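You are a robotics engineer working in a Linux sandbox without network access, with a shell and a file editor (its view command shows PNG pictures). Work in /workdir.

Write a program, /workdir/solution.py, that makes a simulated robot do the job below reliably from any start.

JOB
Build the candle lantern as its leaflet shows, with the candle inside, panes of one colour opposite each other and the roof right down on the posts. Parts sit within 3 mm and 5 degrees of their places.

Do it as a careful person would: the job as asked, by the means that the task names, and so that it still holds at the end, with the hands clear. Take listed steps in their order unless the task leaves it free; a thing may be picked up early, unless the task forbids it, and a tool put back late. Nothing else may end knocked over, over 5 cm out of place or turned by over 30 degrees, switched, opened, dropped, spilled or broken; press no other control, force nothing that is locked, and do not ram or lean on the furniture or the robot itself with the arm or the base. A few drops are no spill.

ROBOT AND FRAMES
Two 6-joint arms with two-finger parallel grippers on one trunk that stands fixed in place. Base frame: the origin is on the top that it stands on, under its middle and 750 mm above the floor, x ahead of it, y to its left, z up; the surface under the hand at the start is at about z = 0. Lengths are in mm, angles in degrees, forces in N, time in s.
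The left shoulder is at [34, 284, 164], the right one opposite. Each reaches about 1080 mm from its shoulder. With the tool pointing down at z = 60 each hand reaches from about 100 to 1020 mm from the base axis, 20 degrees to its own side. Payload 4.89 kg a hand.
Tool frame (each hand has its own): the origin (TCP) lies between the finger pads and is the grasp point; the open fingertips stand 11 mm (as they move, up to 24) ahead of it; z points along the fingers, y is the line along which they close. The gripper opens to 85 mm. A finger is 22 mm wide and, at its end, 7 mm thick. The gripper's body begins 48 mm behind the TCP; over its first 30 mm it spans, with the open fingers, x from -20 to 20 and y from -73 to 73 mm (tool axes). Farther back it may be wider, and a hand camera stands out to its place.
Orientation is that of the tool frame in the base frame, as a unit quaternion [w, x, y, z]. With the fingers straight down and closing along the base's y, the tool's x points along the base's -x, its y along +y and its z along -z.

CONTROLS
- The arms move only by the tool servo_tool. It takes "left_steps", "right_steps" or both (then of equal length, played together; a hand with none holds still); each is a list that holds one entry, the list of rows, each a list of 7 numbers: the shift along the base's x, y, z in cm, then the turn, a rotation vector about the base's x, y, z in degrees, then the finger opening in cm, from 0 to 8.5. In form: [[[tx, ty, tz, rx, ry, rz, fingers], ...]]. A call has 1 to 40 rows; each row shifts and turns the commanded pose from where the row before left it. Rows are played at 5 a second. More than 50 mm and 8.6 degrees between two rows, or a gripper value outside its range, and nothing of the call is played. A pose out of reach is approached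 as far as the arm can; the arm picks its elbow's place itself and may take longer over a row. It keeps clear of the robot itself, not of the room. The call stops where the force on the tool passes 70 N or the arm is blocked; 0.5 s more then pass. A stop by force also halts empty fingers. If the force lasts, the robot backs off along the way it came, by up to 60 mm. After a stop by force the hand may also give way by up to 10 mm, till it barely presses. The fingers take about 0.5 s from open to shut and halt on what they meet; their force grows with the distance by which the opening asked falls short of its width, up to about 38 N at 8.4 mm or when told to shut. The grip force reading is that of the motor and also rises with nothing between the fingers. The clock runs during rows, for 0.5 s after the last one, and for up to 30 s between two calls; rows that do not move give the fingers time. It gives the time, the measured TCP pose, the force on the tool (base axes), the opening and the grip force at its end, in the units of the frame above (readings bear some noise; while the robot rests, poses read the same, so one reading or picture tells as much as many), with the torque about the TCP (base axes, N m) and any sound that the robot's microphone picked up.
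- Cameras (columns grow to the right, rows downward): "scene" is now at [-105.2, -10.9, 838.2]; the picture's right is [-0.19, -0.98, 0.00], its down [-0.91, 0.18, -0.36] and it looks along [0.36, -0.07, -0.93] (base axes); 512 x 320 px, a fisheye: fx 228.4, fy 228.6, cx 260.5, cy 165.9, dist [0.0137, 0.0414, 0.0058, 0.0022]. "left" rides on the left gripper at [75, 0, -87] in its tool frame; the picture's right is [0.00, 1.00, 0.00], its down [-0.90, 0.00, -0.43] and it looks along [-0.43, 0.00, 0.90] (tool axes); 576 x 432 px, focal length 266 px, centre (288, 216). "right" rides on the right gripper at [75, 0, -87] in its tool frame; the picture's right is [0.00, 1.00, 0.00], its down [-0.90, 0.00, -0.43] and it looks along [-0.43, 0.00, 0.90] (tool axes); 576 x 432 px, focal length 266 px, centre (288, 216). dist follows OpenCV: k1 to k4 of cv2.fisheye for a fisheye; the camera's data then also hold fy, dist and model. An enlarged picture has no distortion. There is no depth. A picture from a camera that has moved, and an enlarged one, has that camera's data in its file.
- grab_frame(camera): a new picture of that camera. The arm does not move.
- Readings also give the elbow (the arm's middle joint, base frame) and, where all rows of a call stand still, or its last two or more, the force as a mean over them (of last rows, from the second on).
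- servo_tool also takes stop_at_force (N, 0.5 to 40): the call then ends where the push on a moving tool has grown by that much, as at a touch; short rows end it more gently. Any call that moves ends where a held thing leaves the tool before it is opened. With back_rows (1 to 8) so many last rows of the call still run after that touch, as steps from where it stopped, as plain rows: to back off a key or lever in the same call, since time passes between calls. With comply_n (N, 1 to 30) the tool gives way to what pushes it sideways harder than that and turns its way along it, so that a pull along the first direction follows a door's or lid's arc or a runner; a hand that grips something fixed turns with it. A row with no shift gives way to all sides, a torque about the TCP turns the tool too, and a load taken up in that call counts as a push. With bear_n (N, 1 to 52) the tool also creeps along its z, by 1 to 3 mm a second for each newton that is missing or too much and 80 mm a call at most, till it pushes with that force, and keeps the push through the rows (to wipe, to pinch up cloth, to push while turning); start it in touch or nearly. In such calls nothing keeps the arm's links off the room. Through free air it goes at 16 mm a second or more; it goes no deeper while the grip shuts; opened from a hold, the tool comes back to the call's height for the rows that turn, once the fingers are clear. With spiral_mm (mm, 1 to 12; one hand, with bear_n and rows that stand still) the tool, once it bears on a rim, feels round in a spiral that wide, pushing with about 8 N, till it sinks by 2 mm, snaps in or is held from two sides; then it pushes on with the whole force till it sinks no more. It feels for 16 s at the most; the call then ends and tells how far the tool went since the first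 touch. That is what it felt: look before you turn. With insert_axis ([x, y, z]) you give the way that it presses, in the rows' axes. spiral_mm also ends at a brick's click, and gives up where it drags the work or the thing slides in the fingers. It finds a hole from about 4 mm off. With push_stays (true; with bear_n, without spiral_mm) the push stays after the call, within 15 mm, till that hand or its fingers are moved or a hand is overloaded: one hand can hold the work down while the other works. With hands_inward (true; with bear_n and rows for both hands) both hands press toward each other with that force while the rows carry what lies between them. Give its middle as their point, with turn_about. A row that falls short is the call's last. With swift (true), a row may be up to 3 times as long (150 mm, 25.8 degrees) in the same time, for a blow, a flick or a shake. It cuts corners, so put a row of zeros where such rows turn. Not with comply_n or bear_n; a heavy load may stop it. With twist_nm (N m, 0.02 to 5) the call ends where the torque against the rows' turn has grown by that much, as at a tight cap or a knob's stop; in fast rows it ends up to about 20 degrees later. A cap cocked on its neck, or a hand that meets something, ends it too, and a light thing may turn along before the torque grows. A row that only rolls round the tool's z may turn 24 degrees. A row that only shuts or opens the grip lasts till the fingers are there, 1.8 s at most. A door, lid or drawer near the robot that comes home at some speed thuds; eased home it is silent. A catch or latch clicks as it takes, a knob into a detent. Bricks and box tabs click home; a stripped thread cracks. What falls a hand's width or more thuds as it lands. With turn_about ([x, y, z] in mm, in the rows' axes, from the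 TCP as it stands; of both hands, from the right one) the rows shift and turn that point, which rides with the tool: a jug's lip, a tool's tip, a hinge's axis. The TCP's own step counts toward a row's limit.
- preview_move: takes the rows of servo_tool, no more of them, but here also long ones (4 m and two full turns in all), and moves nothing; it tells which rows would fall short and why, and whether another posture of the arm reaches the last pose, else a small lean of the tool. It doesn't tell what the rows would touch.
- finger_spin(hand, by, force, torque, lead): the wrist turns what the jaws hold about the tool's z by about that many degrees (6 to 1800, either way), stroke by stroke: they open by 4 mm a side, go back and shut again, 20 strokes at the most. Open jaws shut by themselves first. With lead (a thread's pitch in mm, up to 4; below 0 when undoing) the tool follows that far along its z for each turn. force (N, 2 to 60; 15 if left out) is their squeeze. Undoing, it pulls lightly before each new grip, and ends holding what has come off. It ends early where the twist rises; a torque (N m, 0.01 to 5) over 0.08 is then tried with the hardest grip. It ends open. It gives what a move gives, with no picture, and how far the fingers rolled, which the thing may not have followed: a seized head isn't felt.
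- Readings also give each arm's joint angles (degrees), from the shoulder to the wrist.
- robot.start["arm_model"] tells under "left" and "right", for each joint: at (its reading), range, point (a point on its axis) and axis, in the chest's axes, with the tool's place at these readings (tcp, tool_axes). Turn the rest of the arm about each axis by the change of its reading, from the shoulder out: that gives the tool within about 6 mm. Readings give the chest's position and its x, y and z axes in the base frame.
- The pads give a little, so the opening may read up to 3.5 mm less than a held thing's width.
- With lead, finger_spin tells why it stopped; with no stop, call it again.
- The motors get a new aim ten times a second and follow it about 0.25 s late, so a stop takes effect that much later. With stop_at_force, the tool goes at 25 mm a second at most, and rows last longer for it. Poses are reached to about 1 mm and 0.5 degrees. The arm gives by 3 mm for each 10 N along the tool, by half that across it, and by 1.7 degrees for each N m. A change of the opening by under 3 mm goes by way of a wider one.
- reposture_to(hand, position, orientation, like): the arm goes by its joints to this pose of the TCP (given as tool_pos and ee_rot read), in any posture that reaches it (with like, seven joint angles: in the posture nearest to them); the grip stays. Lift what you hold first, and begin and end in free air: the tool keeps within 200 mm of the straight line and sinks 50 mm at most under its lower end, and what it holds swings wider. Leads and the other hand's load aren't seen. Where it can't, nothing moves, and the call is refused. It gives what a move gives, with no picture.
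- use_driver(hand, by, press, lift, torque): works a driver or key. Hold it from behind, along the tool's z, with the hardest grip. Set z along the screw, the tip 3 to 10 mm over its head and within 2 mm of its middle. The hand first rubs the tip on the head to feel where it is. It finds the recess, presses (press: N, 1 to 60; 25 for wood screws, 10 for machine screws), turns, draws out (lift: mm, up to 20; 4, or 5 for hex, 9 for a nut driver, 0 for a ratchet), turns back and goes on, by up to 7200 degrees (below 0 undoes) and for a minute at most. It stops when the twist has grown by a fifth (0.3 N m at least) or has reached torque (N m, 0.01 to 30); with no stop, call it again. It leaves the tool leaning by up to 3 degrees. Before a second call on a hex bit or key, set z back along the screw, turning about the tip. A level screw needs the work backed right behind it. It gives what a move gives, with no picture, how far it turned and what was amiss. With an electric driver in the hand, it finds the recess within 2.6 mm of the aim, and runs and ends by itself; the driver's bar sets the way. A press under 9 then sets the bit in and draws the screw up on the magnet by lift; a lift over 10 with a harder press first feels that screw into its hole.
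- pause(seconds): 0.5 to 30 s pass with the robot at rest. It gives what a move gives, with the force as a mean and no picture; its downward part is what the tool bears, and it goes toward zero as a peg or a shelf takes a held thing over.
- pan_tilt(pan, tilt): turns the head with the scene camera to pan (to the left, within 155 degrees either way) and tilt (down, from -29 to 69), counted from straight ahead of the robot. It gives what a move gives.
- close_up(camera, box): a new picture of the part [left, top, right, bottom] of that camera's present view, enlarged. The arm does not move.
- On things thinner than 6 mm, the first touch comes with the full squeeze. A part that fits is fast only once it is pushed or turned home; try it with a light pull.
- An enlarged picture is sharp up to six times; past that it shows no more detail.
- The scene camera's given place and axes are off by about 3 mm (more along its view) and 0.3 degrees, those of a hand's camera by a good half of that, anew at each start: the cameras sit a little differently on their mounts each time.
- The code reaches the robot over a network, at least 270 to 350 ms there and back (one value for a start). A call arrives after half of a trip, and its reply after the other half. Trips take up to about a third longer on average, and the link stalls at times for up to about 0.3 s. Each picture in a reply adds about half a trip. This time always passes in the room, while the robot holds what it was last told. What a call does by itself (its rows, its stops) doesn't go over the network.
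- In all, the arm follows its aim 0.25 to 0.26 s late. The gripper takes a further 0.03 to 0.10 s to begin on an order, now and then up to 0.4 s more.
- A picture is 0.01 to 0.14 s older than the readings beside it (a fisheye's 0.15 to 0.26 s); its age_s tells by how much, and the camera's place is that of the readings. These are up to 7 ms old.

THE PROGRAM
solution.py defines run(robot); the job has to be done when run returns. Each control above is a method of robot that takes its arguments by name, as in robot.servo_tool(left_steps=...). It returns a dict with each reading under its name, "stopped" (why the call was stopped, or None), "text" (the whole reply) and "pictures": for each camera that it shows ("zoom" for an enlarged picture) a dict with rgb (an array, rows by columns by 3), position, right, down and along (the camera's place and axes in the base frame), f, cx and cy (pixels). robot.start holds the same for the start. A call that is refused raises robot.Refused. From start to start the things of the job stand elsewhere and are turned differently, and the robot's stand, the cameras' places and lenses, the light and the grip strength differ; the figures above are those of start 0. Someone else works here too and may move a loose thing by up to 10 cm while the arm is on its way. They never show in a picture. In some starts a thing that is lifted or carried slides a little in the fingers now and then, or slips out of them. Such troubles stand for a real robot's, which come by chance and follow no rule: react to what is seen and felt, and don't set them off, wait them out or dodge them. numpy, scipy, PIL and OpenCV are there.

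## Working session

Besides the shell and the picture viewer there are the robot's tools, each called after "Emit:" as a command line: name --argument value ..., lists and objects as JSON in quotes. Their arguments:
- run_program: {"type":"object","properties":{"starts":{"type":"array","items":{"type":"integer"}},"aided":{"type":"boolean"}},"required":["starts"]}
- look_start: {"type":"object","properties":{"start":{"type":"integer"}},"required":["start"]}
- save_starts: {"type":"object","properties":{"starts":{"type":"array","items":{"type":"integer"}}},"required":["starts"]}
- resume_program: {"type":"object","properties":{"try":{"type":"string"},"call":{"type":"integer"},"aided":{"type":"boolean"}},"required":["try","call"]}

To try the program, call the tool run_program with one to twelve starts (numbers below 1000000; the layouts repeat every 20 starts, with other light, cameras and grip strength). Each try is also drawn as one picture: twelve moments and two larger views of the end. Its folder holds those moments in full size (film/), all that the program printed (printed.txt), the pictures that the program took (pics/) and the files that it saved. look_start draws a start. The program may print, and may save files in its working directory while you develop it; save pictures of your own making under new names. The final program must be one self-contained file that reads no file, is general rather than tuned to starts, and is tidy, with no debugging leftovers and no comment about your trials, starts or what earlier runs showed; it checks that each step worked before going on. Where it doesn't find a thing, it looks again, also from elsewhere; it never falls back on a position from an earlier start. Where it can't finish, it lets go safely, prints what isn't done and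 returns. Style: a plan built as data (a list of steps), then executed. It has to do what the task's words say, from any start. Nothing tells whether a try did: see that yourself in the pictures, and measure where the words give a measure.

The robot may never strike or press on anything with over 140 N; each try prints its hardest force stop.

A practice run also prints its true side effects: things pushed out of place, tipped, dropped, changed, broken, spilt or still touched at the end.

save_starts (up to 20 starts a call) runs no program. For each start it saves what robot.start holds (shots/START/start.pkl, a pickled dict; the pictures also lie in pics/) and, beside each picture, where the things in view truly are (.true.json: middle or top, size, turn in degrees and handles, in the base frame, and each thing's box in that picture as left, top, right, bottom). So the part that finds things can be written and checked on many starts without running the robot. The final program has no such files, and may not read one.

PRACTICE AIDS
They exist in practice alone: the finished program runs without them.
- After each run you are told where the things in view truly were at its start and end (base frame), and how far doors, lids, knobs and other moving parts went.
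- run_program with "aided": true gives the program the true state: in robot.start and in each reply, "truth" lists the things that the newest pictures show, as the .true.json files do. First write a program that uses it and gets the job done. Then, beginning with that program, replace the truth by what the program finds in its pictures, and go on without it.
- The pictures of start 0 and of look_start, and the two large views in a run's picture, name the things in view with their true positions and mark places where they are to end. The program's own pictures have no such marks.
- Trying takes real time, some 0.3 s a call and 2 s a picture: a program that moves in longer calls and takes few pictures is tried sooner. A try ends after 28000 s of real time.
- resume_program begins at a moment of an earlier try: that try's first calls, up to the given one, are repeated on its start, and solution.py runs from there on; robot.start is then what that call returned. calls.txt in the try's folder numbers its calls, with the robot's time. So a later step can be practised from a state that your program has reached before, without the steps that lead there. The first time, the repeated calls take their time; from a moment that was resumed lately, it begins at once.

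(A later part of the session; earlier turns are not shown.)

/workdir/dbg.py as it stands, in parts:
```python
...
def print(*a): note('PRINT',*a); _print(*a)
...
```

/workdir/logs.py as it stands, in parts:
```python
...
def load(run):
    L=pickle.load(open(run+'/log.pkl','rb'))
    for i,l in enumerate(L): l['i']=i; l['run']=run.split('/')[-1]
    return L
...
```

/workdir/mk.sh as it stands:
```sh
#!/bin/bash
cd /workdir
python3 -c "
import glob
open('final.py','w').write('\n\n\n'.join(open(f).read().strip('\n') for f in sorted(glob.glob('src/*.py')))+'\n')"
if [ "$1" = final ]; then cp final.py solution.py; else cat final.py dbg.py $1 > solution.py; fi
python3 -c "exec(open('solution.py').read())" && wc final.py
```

View /workdir/runs/030_start1008/film.png

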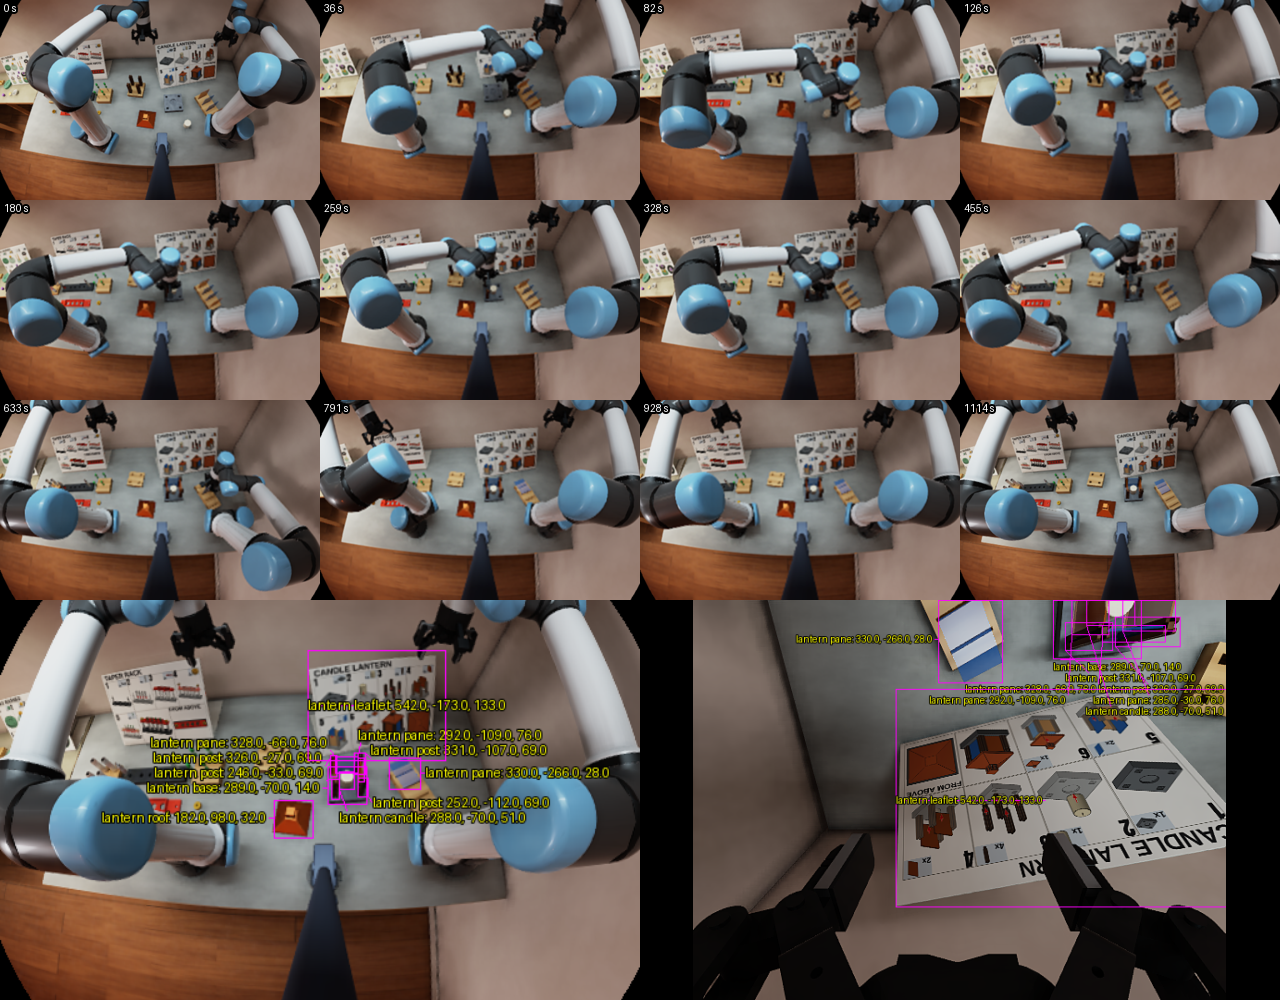

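```bash
cd /workdir && awk '$2>545 && $2<625' runs/030_start1008/calls.txt | head -60; ls runs/030_start1008/pics | tr '\n' ' ' | cut -c1-1500
```

```text
328 545.5 s preview_move
329 548.7 s servo_tool
330 549.1 s close_up
331 552.8 s servo_tool
332 554.4 s servo_tool
333 556.0 s servo_tool
334 557.5 s servo_tool
335 557.9 s close_up
336 561.0 s servo_tool
337 562.6 s servo_tool
338 564.1 s servo_tool
339 564.4 s close_up
340 566.4 s servo_tool
341 568.3 s servo_tool
342 568.7 s close_up
343 569.5 s preview_move
344 571.5 s servo_tool
345 571.9 s preview_move
346 577.5 s servo_tool
347 577.9 s close_up
348 580.0 s servo_tool
349 581.7 s servo_tool
350 583.2 s servo_tool
351 584.7 s servo_tool
352 585.1 s close_up
353 588.2 s servo_tool
354 589.9 s servo_tool
355 591.4 s servo_tool
356 592.8 s servo_tool
357 595.4 s servo_tool
358 599.8 s servo_tool
359 602.2 s servo_tool
360 604.0 s servo_tool
361 605.7 s servo_tool
362 607.3 s servo_tool
363 607.7 s preview_move
364 609.6 s servo_tool
365 610.1 s close_up
366 612.0 s preview_move
367 612.4 s preview_move
368 612.9 s preview_move
369 618.6 s servo_tool
370 618.9 s close_up
371 622.5 s servo_tool
372 624.2 s servo_tool
000_left.json 000_left.png 000_right.json 000_right.png 000_scene.json 000_scene.png 012_left.json 012_left.png 013_right.json 013_right.png 014_zoom.json 014_zoom.png 019_zoom.json 019_zoom.png 024_zoom.json 024_zoom.png 030_zoom.json 030_zoom.png 040_zoom.json 040_zoom.png 045_zoom.json 045_zoom.png 050_zoom.json 050_zoom.png 061_zoom.json 061_zoom.png 067_zoom.json 067_zoom.png 073_zoom.json 073_zoom.png 077_zoom.json 077_zoom.png 083_zoom.json 083_zoom.png 088_zoom.json 088_zoom.png 100_zoom.json 100_zoom.png 106_zoom.json 106_zoom.png 112_zoom.json 112_zoom.png 118_zoom.json 118_zoom.png 122_zoom.json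 122_zoom.png 127_zoom.json 127_zoom.png 132_zoom.json 132_zoom.png 147_zoom.json 147_zoom.png 152_zoom.json 152_zoom.png 157_zoom.json 157_zoom.png 162_zoom.json 162_zoom.png 166_zoom.json 166_zoom.png 171_zoom.json 171_zoom.png 177_zoom.json 177_zoom.png 191_zoom.json 191_zoom.png 197_zoom.json 197_zoom.png 202_zoom.json 202_zoom.png 208_zoom.json 208_zoom.png 211_zoom.json 211_zoom.png 216_zoom.json 216_zoom.png 222_zoom.json 222_zoom.png 236_zoom.json 236_zoom.png 241_zoom.json 241_zoom.png 247_zoom.json 247_zoom.png 252_zoom.json 252_zoom.png 255_zoom.json 255_zoom.png 261_zoom.json 261_zoom.png 266_zoom.json 266_zoom.png 278_zoom.json 278_zoom.png 285_zoom.json 285_zoom.png 290_zoom.json 290_zoom.png 295_zoom.json 295_zoom.png 299_zoom.json 299_zoom.png 304_zoom.json 304_zoom.png 309_zoom.json 309_zoom.png 323_zoom.json 323_zoom.png 330_zoom.json 330_zoom.png 335_zoom.
```

```bash
cd /workdir && awk '$1>=370 && $1<400' runs/030_start1008/calls.txt; python3 - <<'EOF'
from PIL import Image, ImageDraw
import glob
f=[x for x in sorted(glob.glob('runs/030_start1008/pics/*.png')) if 368<=int(x.split('/')[-1][:3])<=400]
print(f)
W=Image.new('RGB',(576*3,432*3))
for k,x in enumerate(f[:9]):
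    i=Image.open(x).convert('RGB').resize((576,432)); ImageDraw.Draw(i).text((5,5),x[-13:],fill='yellow'); W.paste(i,(k%3*576,k//3*432))
W.save('/tmp/a.png')
EOF
```

```text
370 618.9 s close_up
371 622.5 s servo_tool
372 624.2 s servo_tool
373 625.7 s servo_tool
374 627.1 s servo_tool
375 627.7 s close_up
376 630.7 s servo_tool
377 632.4 s servo_tool
378 633.8 s servo_tool
379 634.2 s close_up
380 636.3 s servo_tool
381 638.1 s servo_tool
382 638.5 s close_up
383 639.4 s preview_move
384 641.6 s servo_tool
385 642.0 s preview_move
386 643.0 s servo_tool
387 643.4 s preview_move
388 645.2 s servo_tool
389 646.6 s pan_tilt
390 647.0 s preview_move
391 649.3 s servo_tool
392 649.7 s preview_move
393 653.1 s servo_tool
394 653.5 s grab_frame
395 654.1 s grab_frame
396 654.6 s close_up
397 662.8 s preview_move
398 665.2 s servo_tool
399 665.6 s preview_move
['runs/030_start1008/pics/368_zoom.png', 'runs/030_start1008/pics/373_zoom.png', 'runs/030_start1008/pics/378_zoom.png', 'runs/030_start1008/pics/382_zoom.png', 'runs/030_start1008/pics/386_zoom.png', 'runs/030_start1008/pics/391_zoom.png', 'runs/030_start1008/pics/396_zoom.png']
```

View /tmp/a.png

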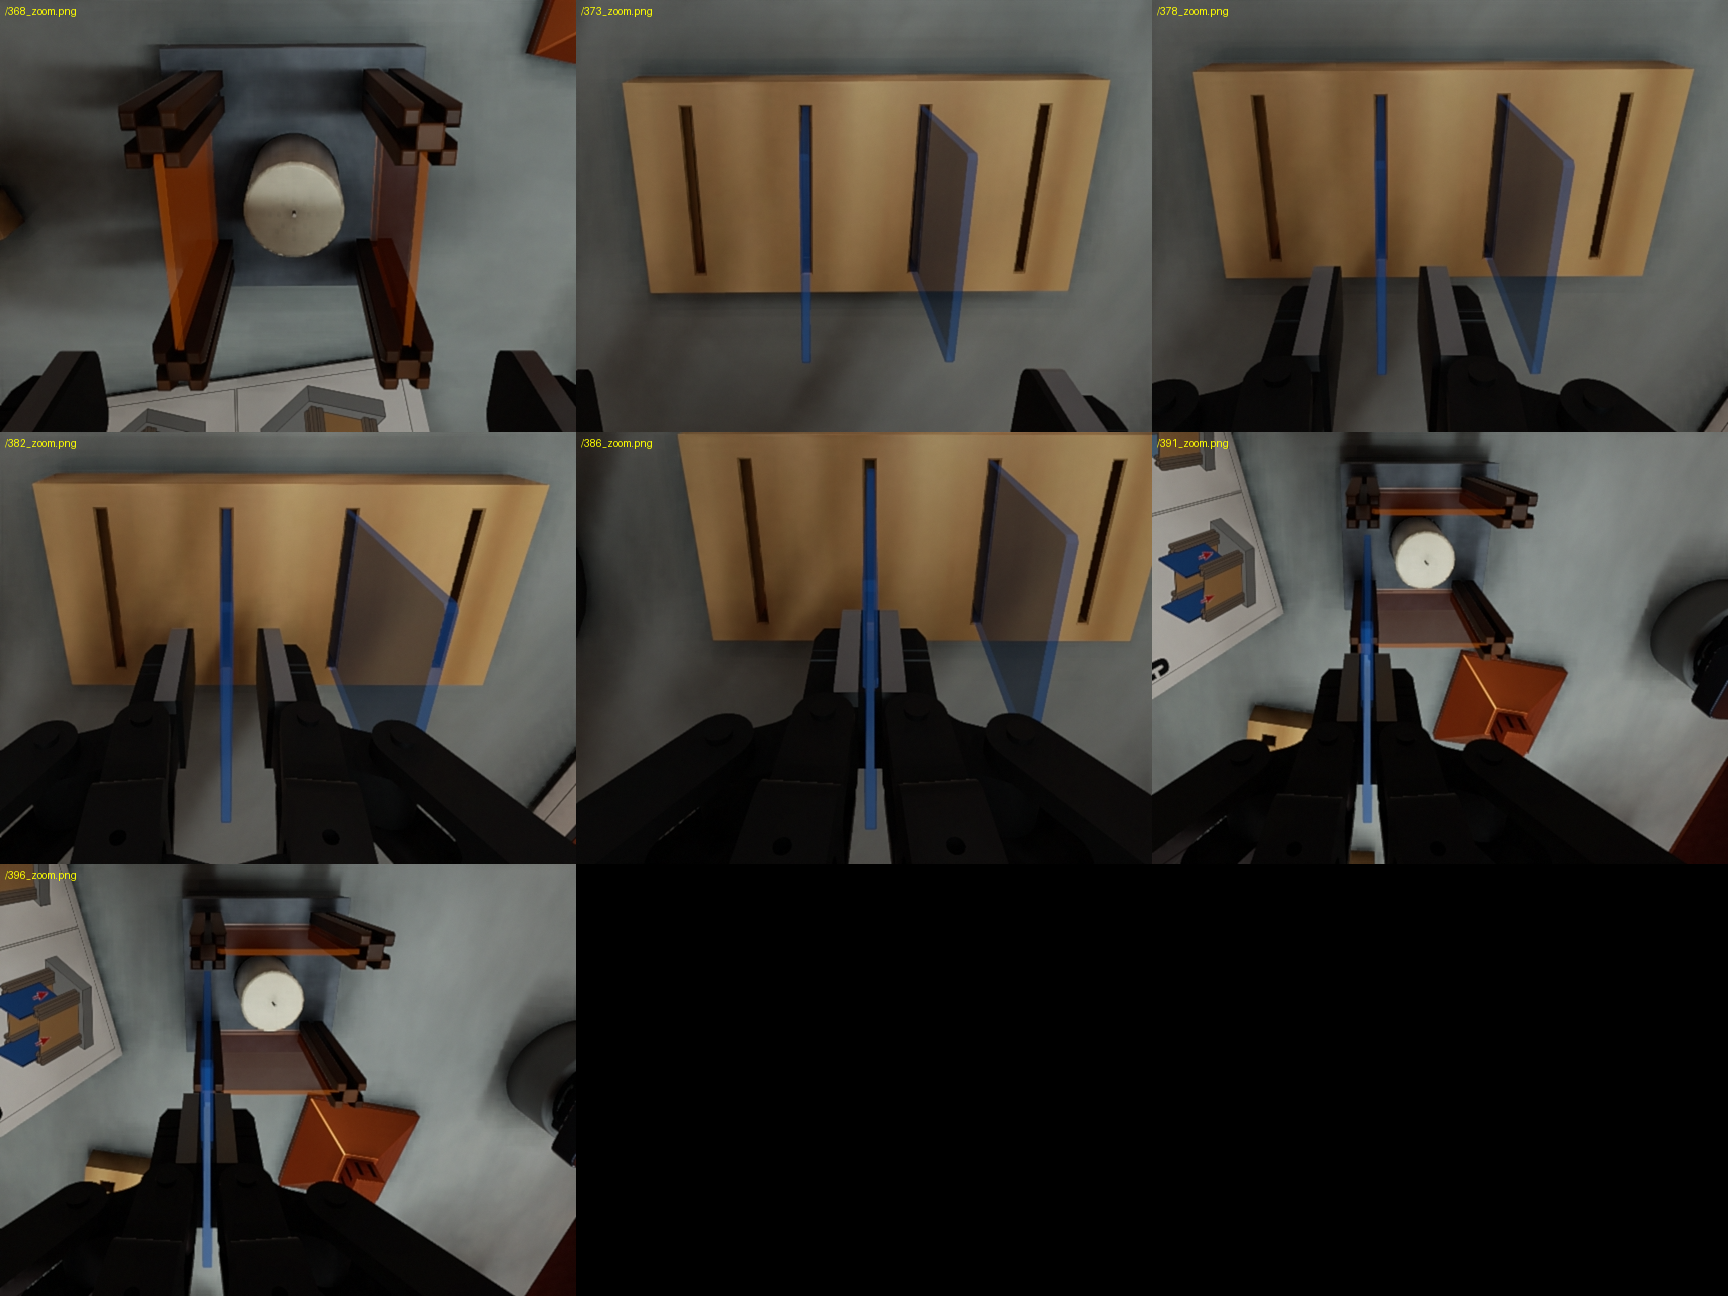

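```bash
cd /workdir && python3 - <<'EOF'
from PIL import Image, ImageDraw
import glob,json
f=[x for x in sorted(glob.glob('runs/030_start1008/pics/*.png')) if 400<=int(x.split('/')[-1][:3])<=460]
print([x[-13:] for x in f])
print(json.load(open(f[1][:-3]+'json')))
W=Image.new('RGB',(576*3,432*3))
for k,x in enumerate(f[:9]):
    i=Image.open(x).convert('RGB').resize((576,432)); ImageDraw.Draw(i).text((5,5),x[-13:],fill='yellow'); W.paste(i,(k%3*576,k//3*432))
W.save('/tmp/a.png')
EOF
```

```text
['/410_zoom.png', '/415_zoom.png', '/420_zoom.png', '/425_zoom.png', '/428_zoom.png', '/440_left.png', '441_right.png', '/442_zoom.png', '/448_left.png', '449_right.png', '/450_zoom.png', '/453_left.png', '454_right.png', '/455_zoom.png']
{'position': [251.9, -220.4, 274.0], 'right': [0.8955, 0.4452, -0.0004], 'down': [0.4014, -0.8071, 0.4331], 'along': [0.1924, -0.3879, -0.9014], 'f': 602.6, 'cx': 353.8, 'cy': 288.6, 'age_s': 0.037}
```

View /tmp/a.png

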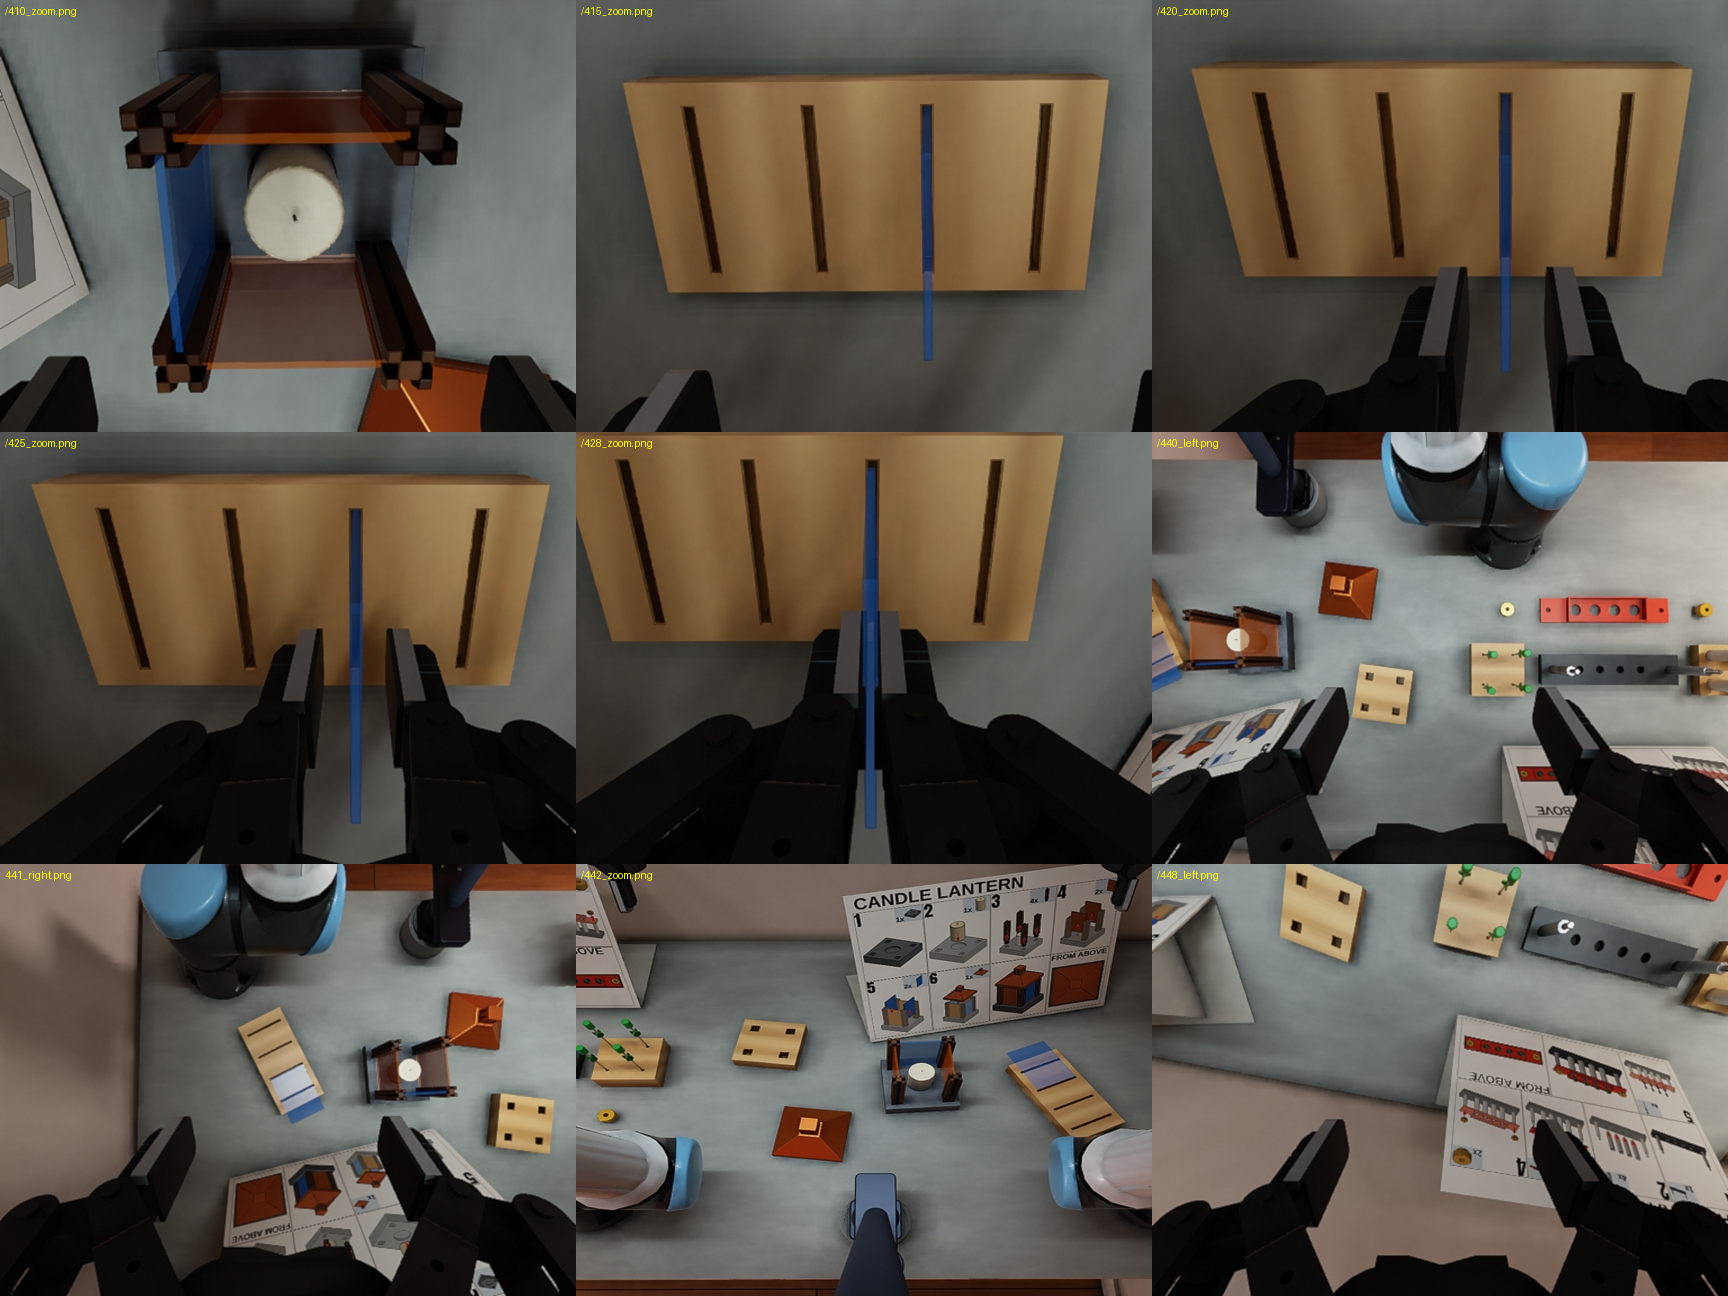

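```bash
cd /workdir && cp solution.py /tmp/solution_030.py && cat > solution.py <<'EOF'
import numpy as np
def run(robot):
    s=robot.start
    def pane(r):
        p=np.array(r['right_tool_pos'])
        return [(t['centre'],t['tilt']) for t in r.get('truth',[]) if t['name']=='lantern pane' and np.hypot(*(np.array(t['centre'])-p)[:2])<80]
    print(s['right_tool_pos'],s['right_grip_width'],s['right_grasp_force'],pane(robot.grab_frame(camera='right')))
    r=robot.servo_tool(right_steps=[[[0,0,2.46,0,0,0,0]]*5])
    print(r['text'][:900])
    print(pane(robot.grab_frame(camera='right')))
    r=robot.pause(seconds=1); print(r['right_grip_width'],pane(robot.grab_frame(camera='right')))
EOF
grep -n "def take" -A28 runs/023_start101/solution.py | grep -n "move\|set_fingers"; grep -n "def put" -A14 runs/023_start101/solution.py
```

```text
13:1073-        arm.move(arm.aim.at_height(max(arm.aim.p[2], CLEAR_HEIGHT)), step=25)
40:1160-        arm.set_fingers(0)
42:1162-            arm.set_fingers(kind.opening)
52:1172-        arm.move(arm.aim.shifted(25 * Z), step=10, rest=2)
1107:        def puts(arm, hold):
1108-            return legs_to(arm, part, self.base, seats, hold, [carry_height(part.kind, hold, seats[0])] * 2)
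1109-
1110-        if isinstance(part.on, Arm):
1111-            return [[leg] for leg in puts(part.on, part.place.inverse())]
1112-        options = []
1113-        for arm, (hold, cost) in itertools.product(self.room.arms, holds_on(part.kind)):
1114-            heights = [LOOK_HEIGHT, carry_height(part.kind, hold, seats[0])]
1115-            takes = legs_to(arm, part, part.on, [part.place], hold, heights, cost)
1116-            options += itertools.product(takes, puts(arm, hold))
1117-        return options
1118-
1119-    def draw_out(self, part):
1120-        """Slides the part's block or rack a little away from the arm's foot, with another part as a handle."""
1121-        room, holder = self.room, part.on
--
1187:    def put(self, arm, part, holder, seat):
1188-        kind = part.kind
1189-        depth = holder and holder.kind.depth or kind.depth
1190-        in_sight = [holder] if holder and kind is not ROOF else []
1191-
1192-        def goal():
1193-            return Thing(kind, seat, holder).pose * part.place.inverse()
1194-
1195-        height = carry_height(kind, part.place.inverse(), seat)
1196-        arm.move(arm.aim.at_height(max(height, arm.aim.p[2])), step=30)
1197-        self.room.travel(arm, goal().at_height(height))
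1198-        self.inspect(arm, part, *in_sight)
1199-        for probe in PROBES:
1200-            self.lower(arm, goal().shifted((depth + 15) * Z))
1201-            self.inspect(arm, part, *in_sight, sideways=any(probe))
--
1248:        def put_back(arm, part):
1249-            self.put(arm, part, *self.origin)
1250-
1251-        for arm, way in itertools.product(self.room.arms, (put_back, self.set_down)):
1252-            try:
1253-                self.back_off(arm)
1254-                if self.room.held(arm):
1255-                    way(arm, self.room.held(arm))
1256-                    self.back_off(arm)
1257-            except (Trouble, self.robot.Refused) as trouble:
1258-                print(f"Clearing the {arm.name} hand: {trouble}")
1259-
1260-
1261-# ---------------------------------------------------------------- the plan
1262-
```

Emit:
resume_program --try "030_start1008" --call 383 --aided true

```text
start 1008: the program crashed; ended at 631 s after 1 calls; force stops 0; side effects: la pane3 is still touched; picture: runs/031_start1008/film.png
truly, at the start (base frame, mm): lantern base middle [289.0, -70.0, 14.0], turned 4.0 degrees; lantern post middle [415.0, 142.0, 69.0], turned -97.0 degrees; lantern post middle [422.0, 201.0, 69.0], turned -97.0 degrees; lantern post middle [363.0, 208.0, 69.0], turned -97.0 degrees; lantern post middle [356.0, 149.0, 69.0], turned -97.0 degrees; lantern pane middle [244.0, -309.0, 56.0], turned -63.0 degrees; lantern pane middle [329.0, -265.0, 56.0], turned -63.0 degrees; lantern pane middle [286.0, -287.0, 56.0], turned -63.0 degrees; lantern candle middle [143.0, -149.0, 28.0], turned 76.0 degrees; lantern roof middle [182.0, 98.0, 32.0], turned -7.0 degrees; lantern leaflet middle [542.0, -173.0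, 133.0], turned -76.0 degrees; post block middle [389.0, 175.0, 14.0], turned -97.0 degrees; pane block middle [265.0, -298.0, 13.0], turned -63.0 degrees; rod block middle [340.0, 395.0, 20.0], turned -90.0 degrees
truly, at the end (base frame, mm): lantern base middle [289.0, -70.0, 14.0], turned 4.0 degrees; lantern post middle [331.0, -107.0, 69.0], turned -85.0 degrees; lantern post middle [252.0, -112.0, 69.0], turned -86.0 degrees; lantern post middle [246.0, -33.0, 69.0], turned -86.0 degrees; lantern post middle [326.0, -27.0, 69.0], turned -86.0 degrees; lantern pane middle [328.0, -66.0, 76.0], turned 93.0 degrees; lantern pane middle [285.0, -288.0, 81.0], turned -63.0 degrees; lantern candle middle [288.0, -70.0, 51.0], turned 175.0 degrees; lantern roof middle [182.0, 98.0, 32.0], turned -7.0 degrees; pane block middle [265.0, -298.0, 13.0], turned -63.0 degrees; lantern leaflet middle [542.0, -173.0, 133.0], turned -76.0 degrees; post block middle [388.0, 175.0, 14.0], turned -97.0 degrees; rod block middle [340.0, 395.0, 20.0], turned -90.0 degrees
Traceback (most recent call last):
  File "solution.py", line 7, in run
    print(s['right_tool_pos'],s['right_grip_width'],s['right_grasp_force'],pane(robot.grab_frame(camera='right')))
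                                                                           ~~~~^^^^^^^^^^^^^^^^^^^^^^^^^^^^^^^^^^
  File "solution.py", line 5, in pane
    p=np.array(r['right_tool_pos'])
               ~^^^^^^^^^^^^^^^^^^
KeyError: 'right_tool_pos'
```

```bash
cd /workdir && md5sum /tmp/solution_030.py final.py && ls runs | tail -3 && cat > solution.py <<'EOF'
import numpy as np
def run(robot):
    s=robot.start
    p=np.array([285,-288,0])
    def pane(r):
        return [(t['centre'],t['tilt']) for t in r.get('truth',[]) if t['name']=='lantern pane' and np.hypot(*(np.array(t['centre'])-p)[:2])<90]
    print(s.get('right_tool_pos'),s.get('right_grip_width'),s.get('right_grasp_force'),pane(robot.grab_frame(camera='right')))
    r=robot.servo_tool(right_steps=[[[0,0,2.46,0,0,0,0]]*5])
    print(r['text'][:1100])
    print(pane(robot.grab_frame(camera='right')))
    r=robot.pause(seconds=1); print(r['right_grip_width'],pane(robot.grab_frame(camera='right')))
EOF
```

```text
358afdac209d75fce2cdb5b4e39ff0f7  /tmp/solution_030.py
358afdac209d75fce2cdb5b4e39ff0f7  final.py
030_start1010
030_start1011
031_start1008
```

Emit:
resume_program --try "030_start1008" --call 383 --aided true

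```text
start 1008: the program ran to its end; ended at 636 s after 5 calls; force stops 0; side effects: none; picture: runs/032_start1008/film.png
truly, at the start (base frame, mm): lantern base middle [289.0, -70.0, 14.0], turned 4.0 degrees; lantern post middle [415.0, 142.0, 69.0], turned -97.0 degrees; lantern post middle [422.0, 201.0, 69.0], turned -97.0 degrees; lantern post middle [363.0, 208.0, 69.0], turned -97.0 degrees; lantern post middle [356.0, 149.0, 69.0], turned -97.0 degrees; lantern pane middle [244.0, -309.0, 56.0], turned -63.0 degrees; lantern pane middle [329.0, -265.0, 56.0], turned -63.0 degrees; lantern pane middle [286.0, -287.0, 56.0], turned -63.0 degrees; lantern candle middle [143.0, -149.0, 28.0], turned 76.0 degrees; lantern roof middle [182.0, 98.0, 32.0], turned -7.0 degrees; lantern leaflet middle [542.0, -173.0, 133.0], turned -76.0 degrees; post block middle [389.0, 175.0, 14.0], turned -97.0 degrees; pane block middle [265.0, -298.0, 13.0], turned -63.0 degrees; rod block middle [340.0, 395.0, 20.0], turned -90.0 degrees
truly, at the end (base frame, mm): lantern base middle [289.0, -70.0, 14.0], turned 4.0 degrees; lantern post middle [331.0, -107.0, 69.0], turned -85.0 degrees; lantern post middle [252.0, -112.0, 69.0], turned -86.0 degrees; lantern post middle [246.0, -33.0, 69.0], turned -86.0 degrees; lantern post middle [326.0, -27.0, 69.0], turned -86.0 degrees; lantern pane middle [285.0, -30.0, 76.0], turned 5.0 degrees; lantern pane middle [328.0, -66.0, 76.0], turned 93.0 degrees; lantern pane middle [291.0, -109.0, 76.0], turned 4.0 degrees; lantern pane middle [283.0, -279.0, 63.0], turned -63.0 degrees; lantern candle middle [288.0, -70.0, 51.0], turned 175.0 degrees; lantern roof middle [182.0, 98.0, 32.0], turned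 -7.0 degrees; pane block middle [265.0, -298.0, 13.0], turned -63.0 degrees; lantern leaflet middle [542.0, -173.0, 133.0], turned -76.0 degrees; wick rod middle [369.0, 366.0, 71.0], turned 90.0 degrees; wick rod middle [367.0, 422.0, 71.0], turned 90.0 degrees; wick rod middle [313.0, 368.0, 71.0], turned 90.0 degrees
[284.6, -287.0, 119.0] 2.8 35.5 [([285.0, -288.0, 81.0], 0)]
t: 633.2
left_tool_pos: [457.9, 284.4, 400.6]
left_ee_rot: [-0.002, 0.002, 1.0, 0.0]
left_force: [0.5, -0.1, -0.2]
left_torque: [-0.02, 0.01, 0.02]
left_grip_width: 85.5
left_grasp_force: 0.0
left_joint angles: [0.2, -11.9, 0.0, 92.6, 80.5, 90.0, 0.0]
left_elbow: [-27.2, 411.9, 581.1]
right_tool_pos: [284.9, -288.6, 243.4]
right_ee_rot: [-0.001, 0.523, 0.852, 0.004]
right_force: [-0.8, -0.1, 0.6]
right_torque: [0.03, 0.01, -0.04]
right_grip_width: 0.3
right_grasp_force: 30.0
right_joint angles: [-1.1, -39.5, 0.0, 130.5, 91.2, 89.6, 62.0]
right_elbow: [-209.8, -408.6, 492.3]
right joints allow a turn about the tool's z of: [110.0, -230.0]
chest position: [-0.1, 0.0, 163.9]
chest axes: [[1.0, 0.0, 0.0], [0.0, 1.0, 0.0], [0.0, 0.0, 1.0]]
head pan, tilt: [-0.1, 68.8]
stopped in row 5 (right hand): the held thing left the tool; the commanded pose is now the measured one
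[([283.0, -279.0, 63.0], 14)]
0.3 [([283.0, -279.0, 63.0], 14)]
```

```bash
cd /workdir && ./mk.sh final && md5sum solution.py
```

```text
 1375  8430 68833 final.py
358afdac209d75fce2cdb5b4e39ff0f7  solution.py
```

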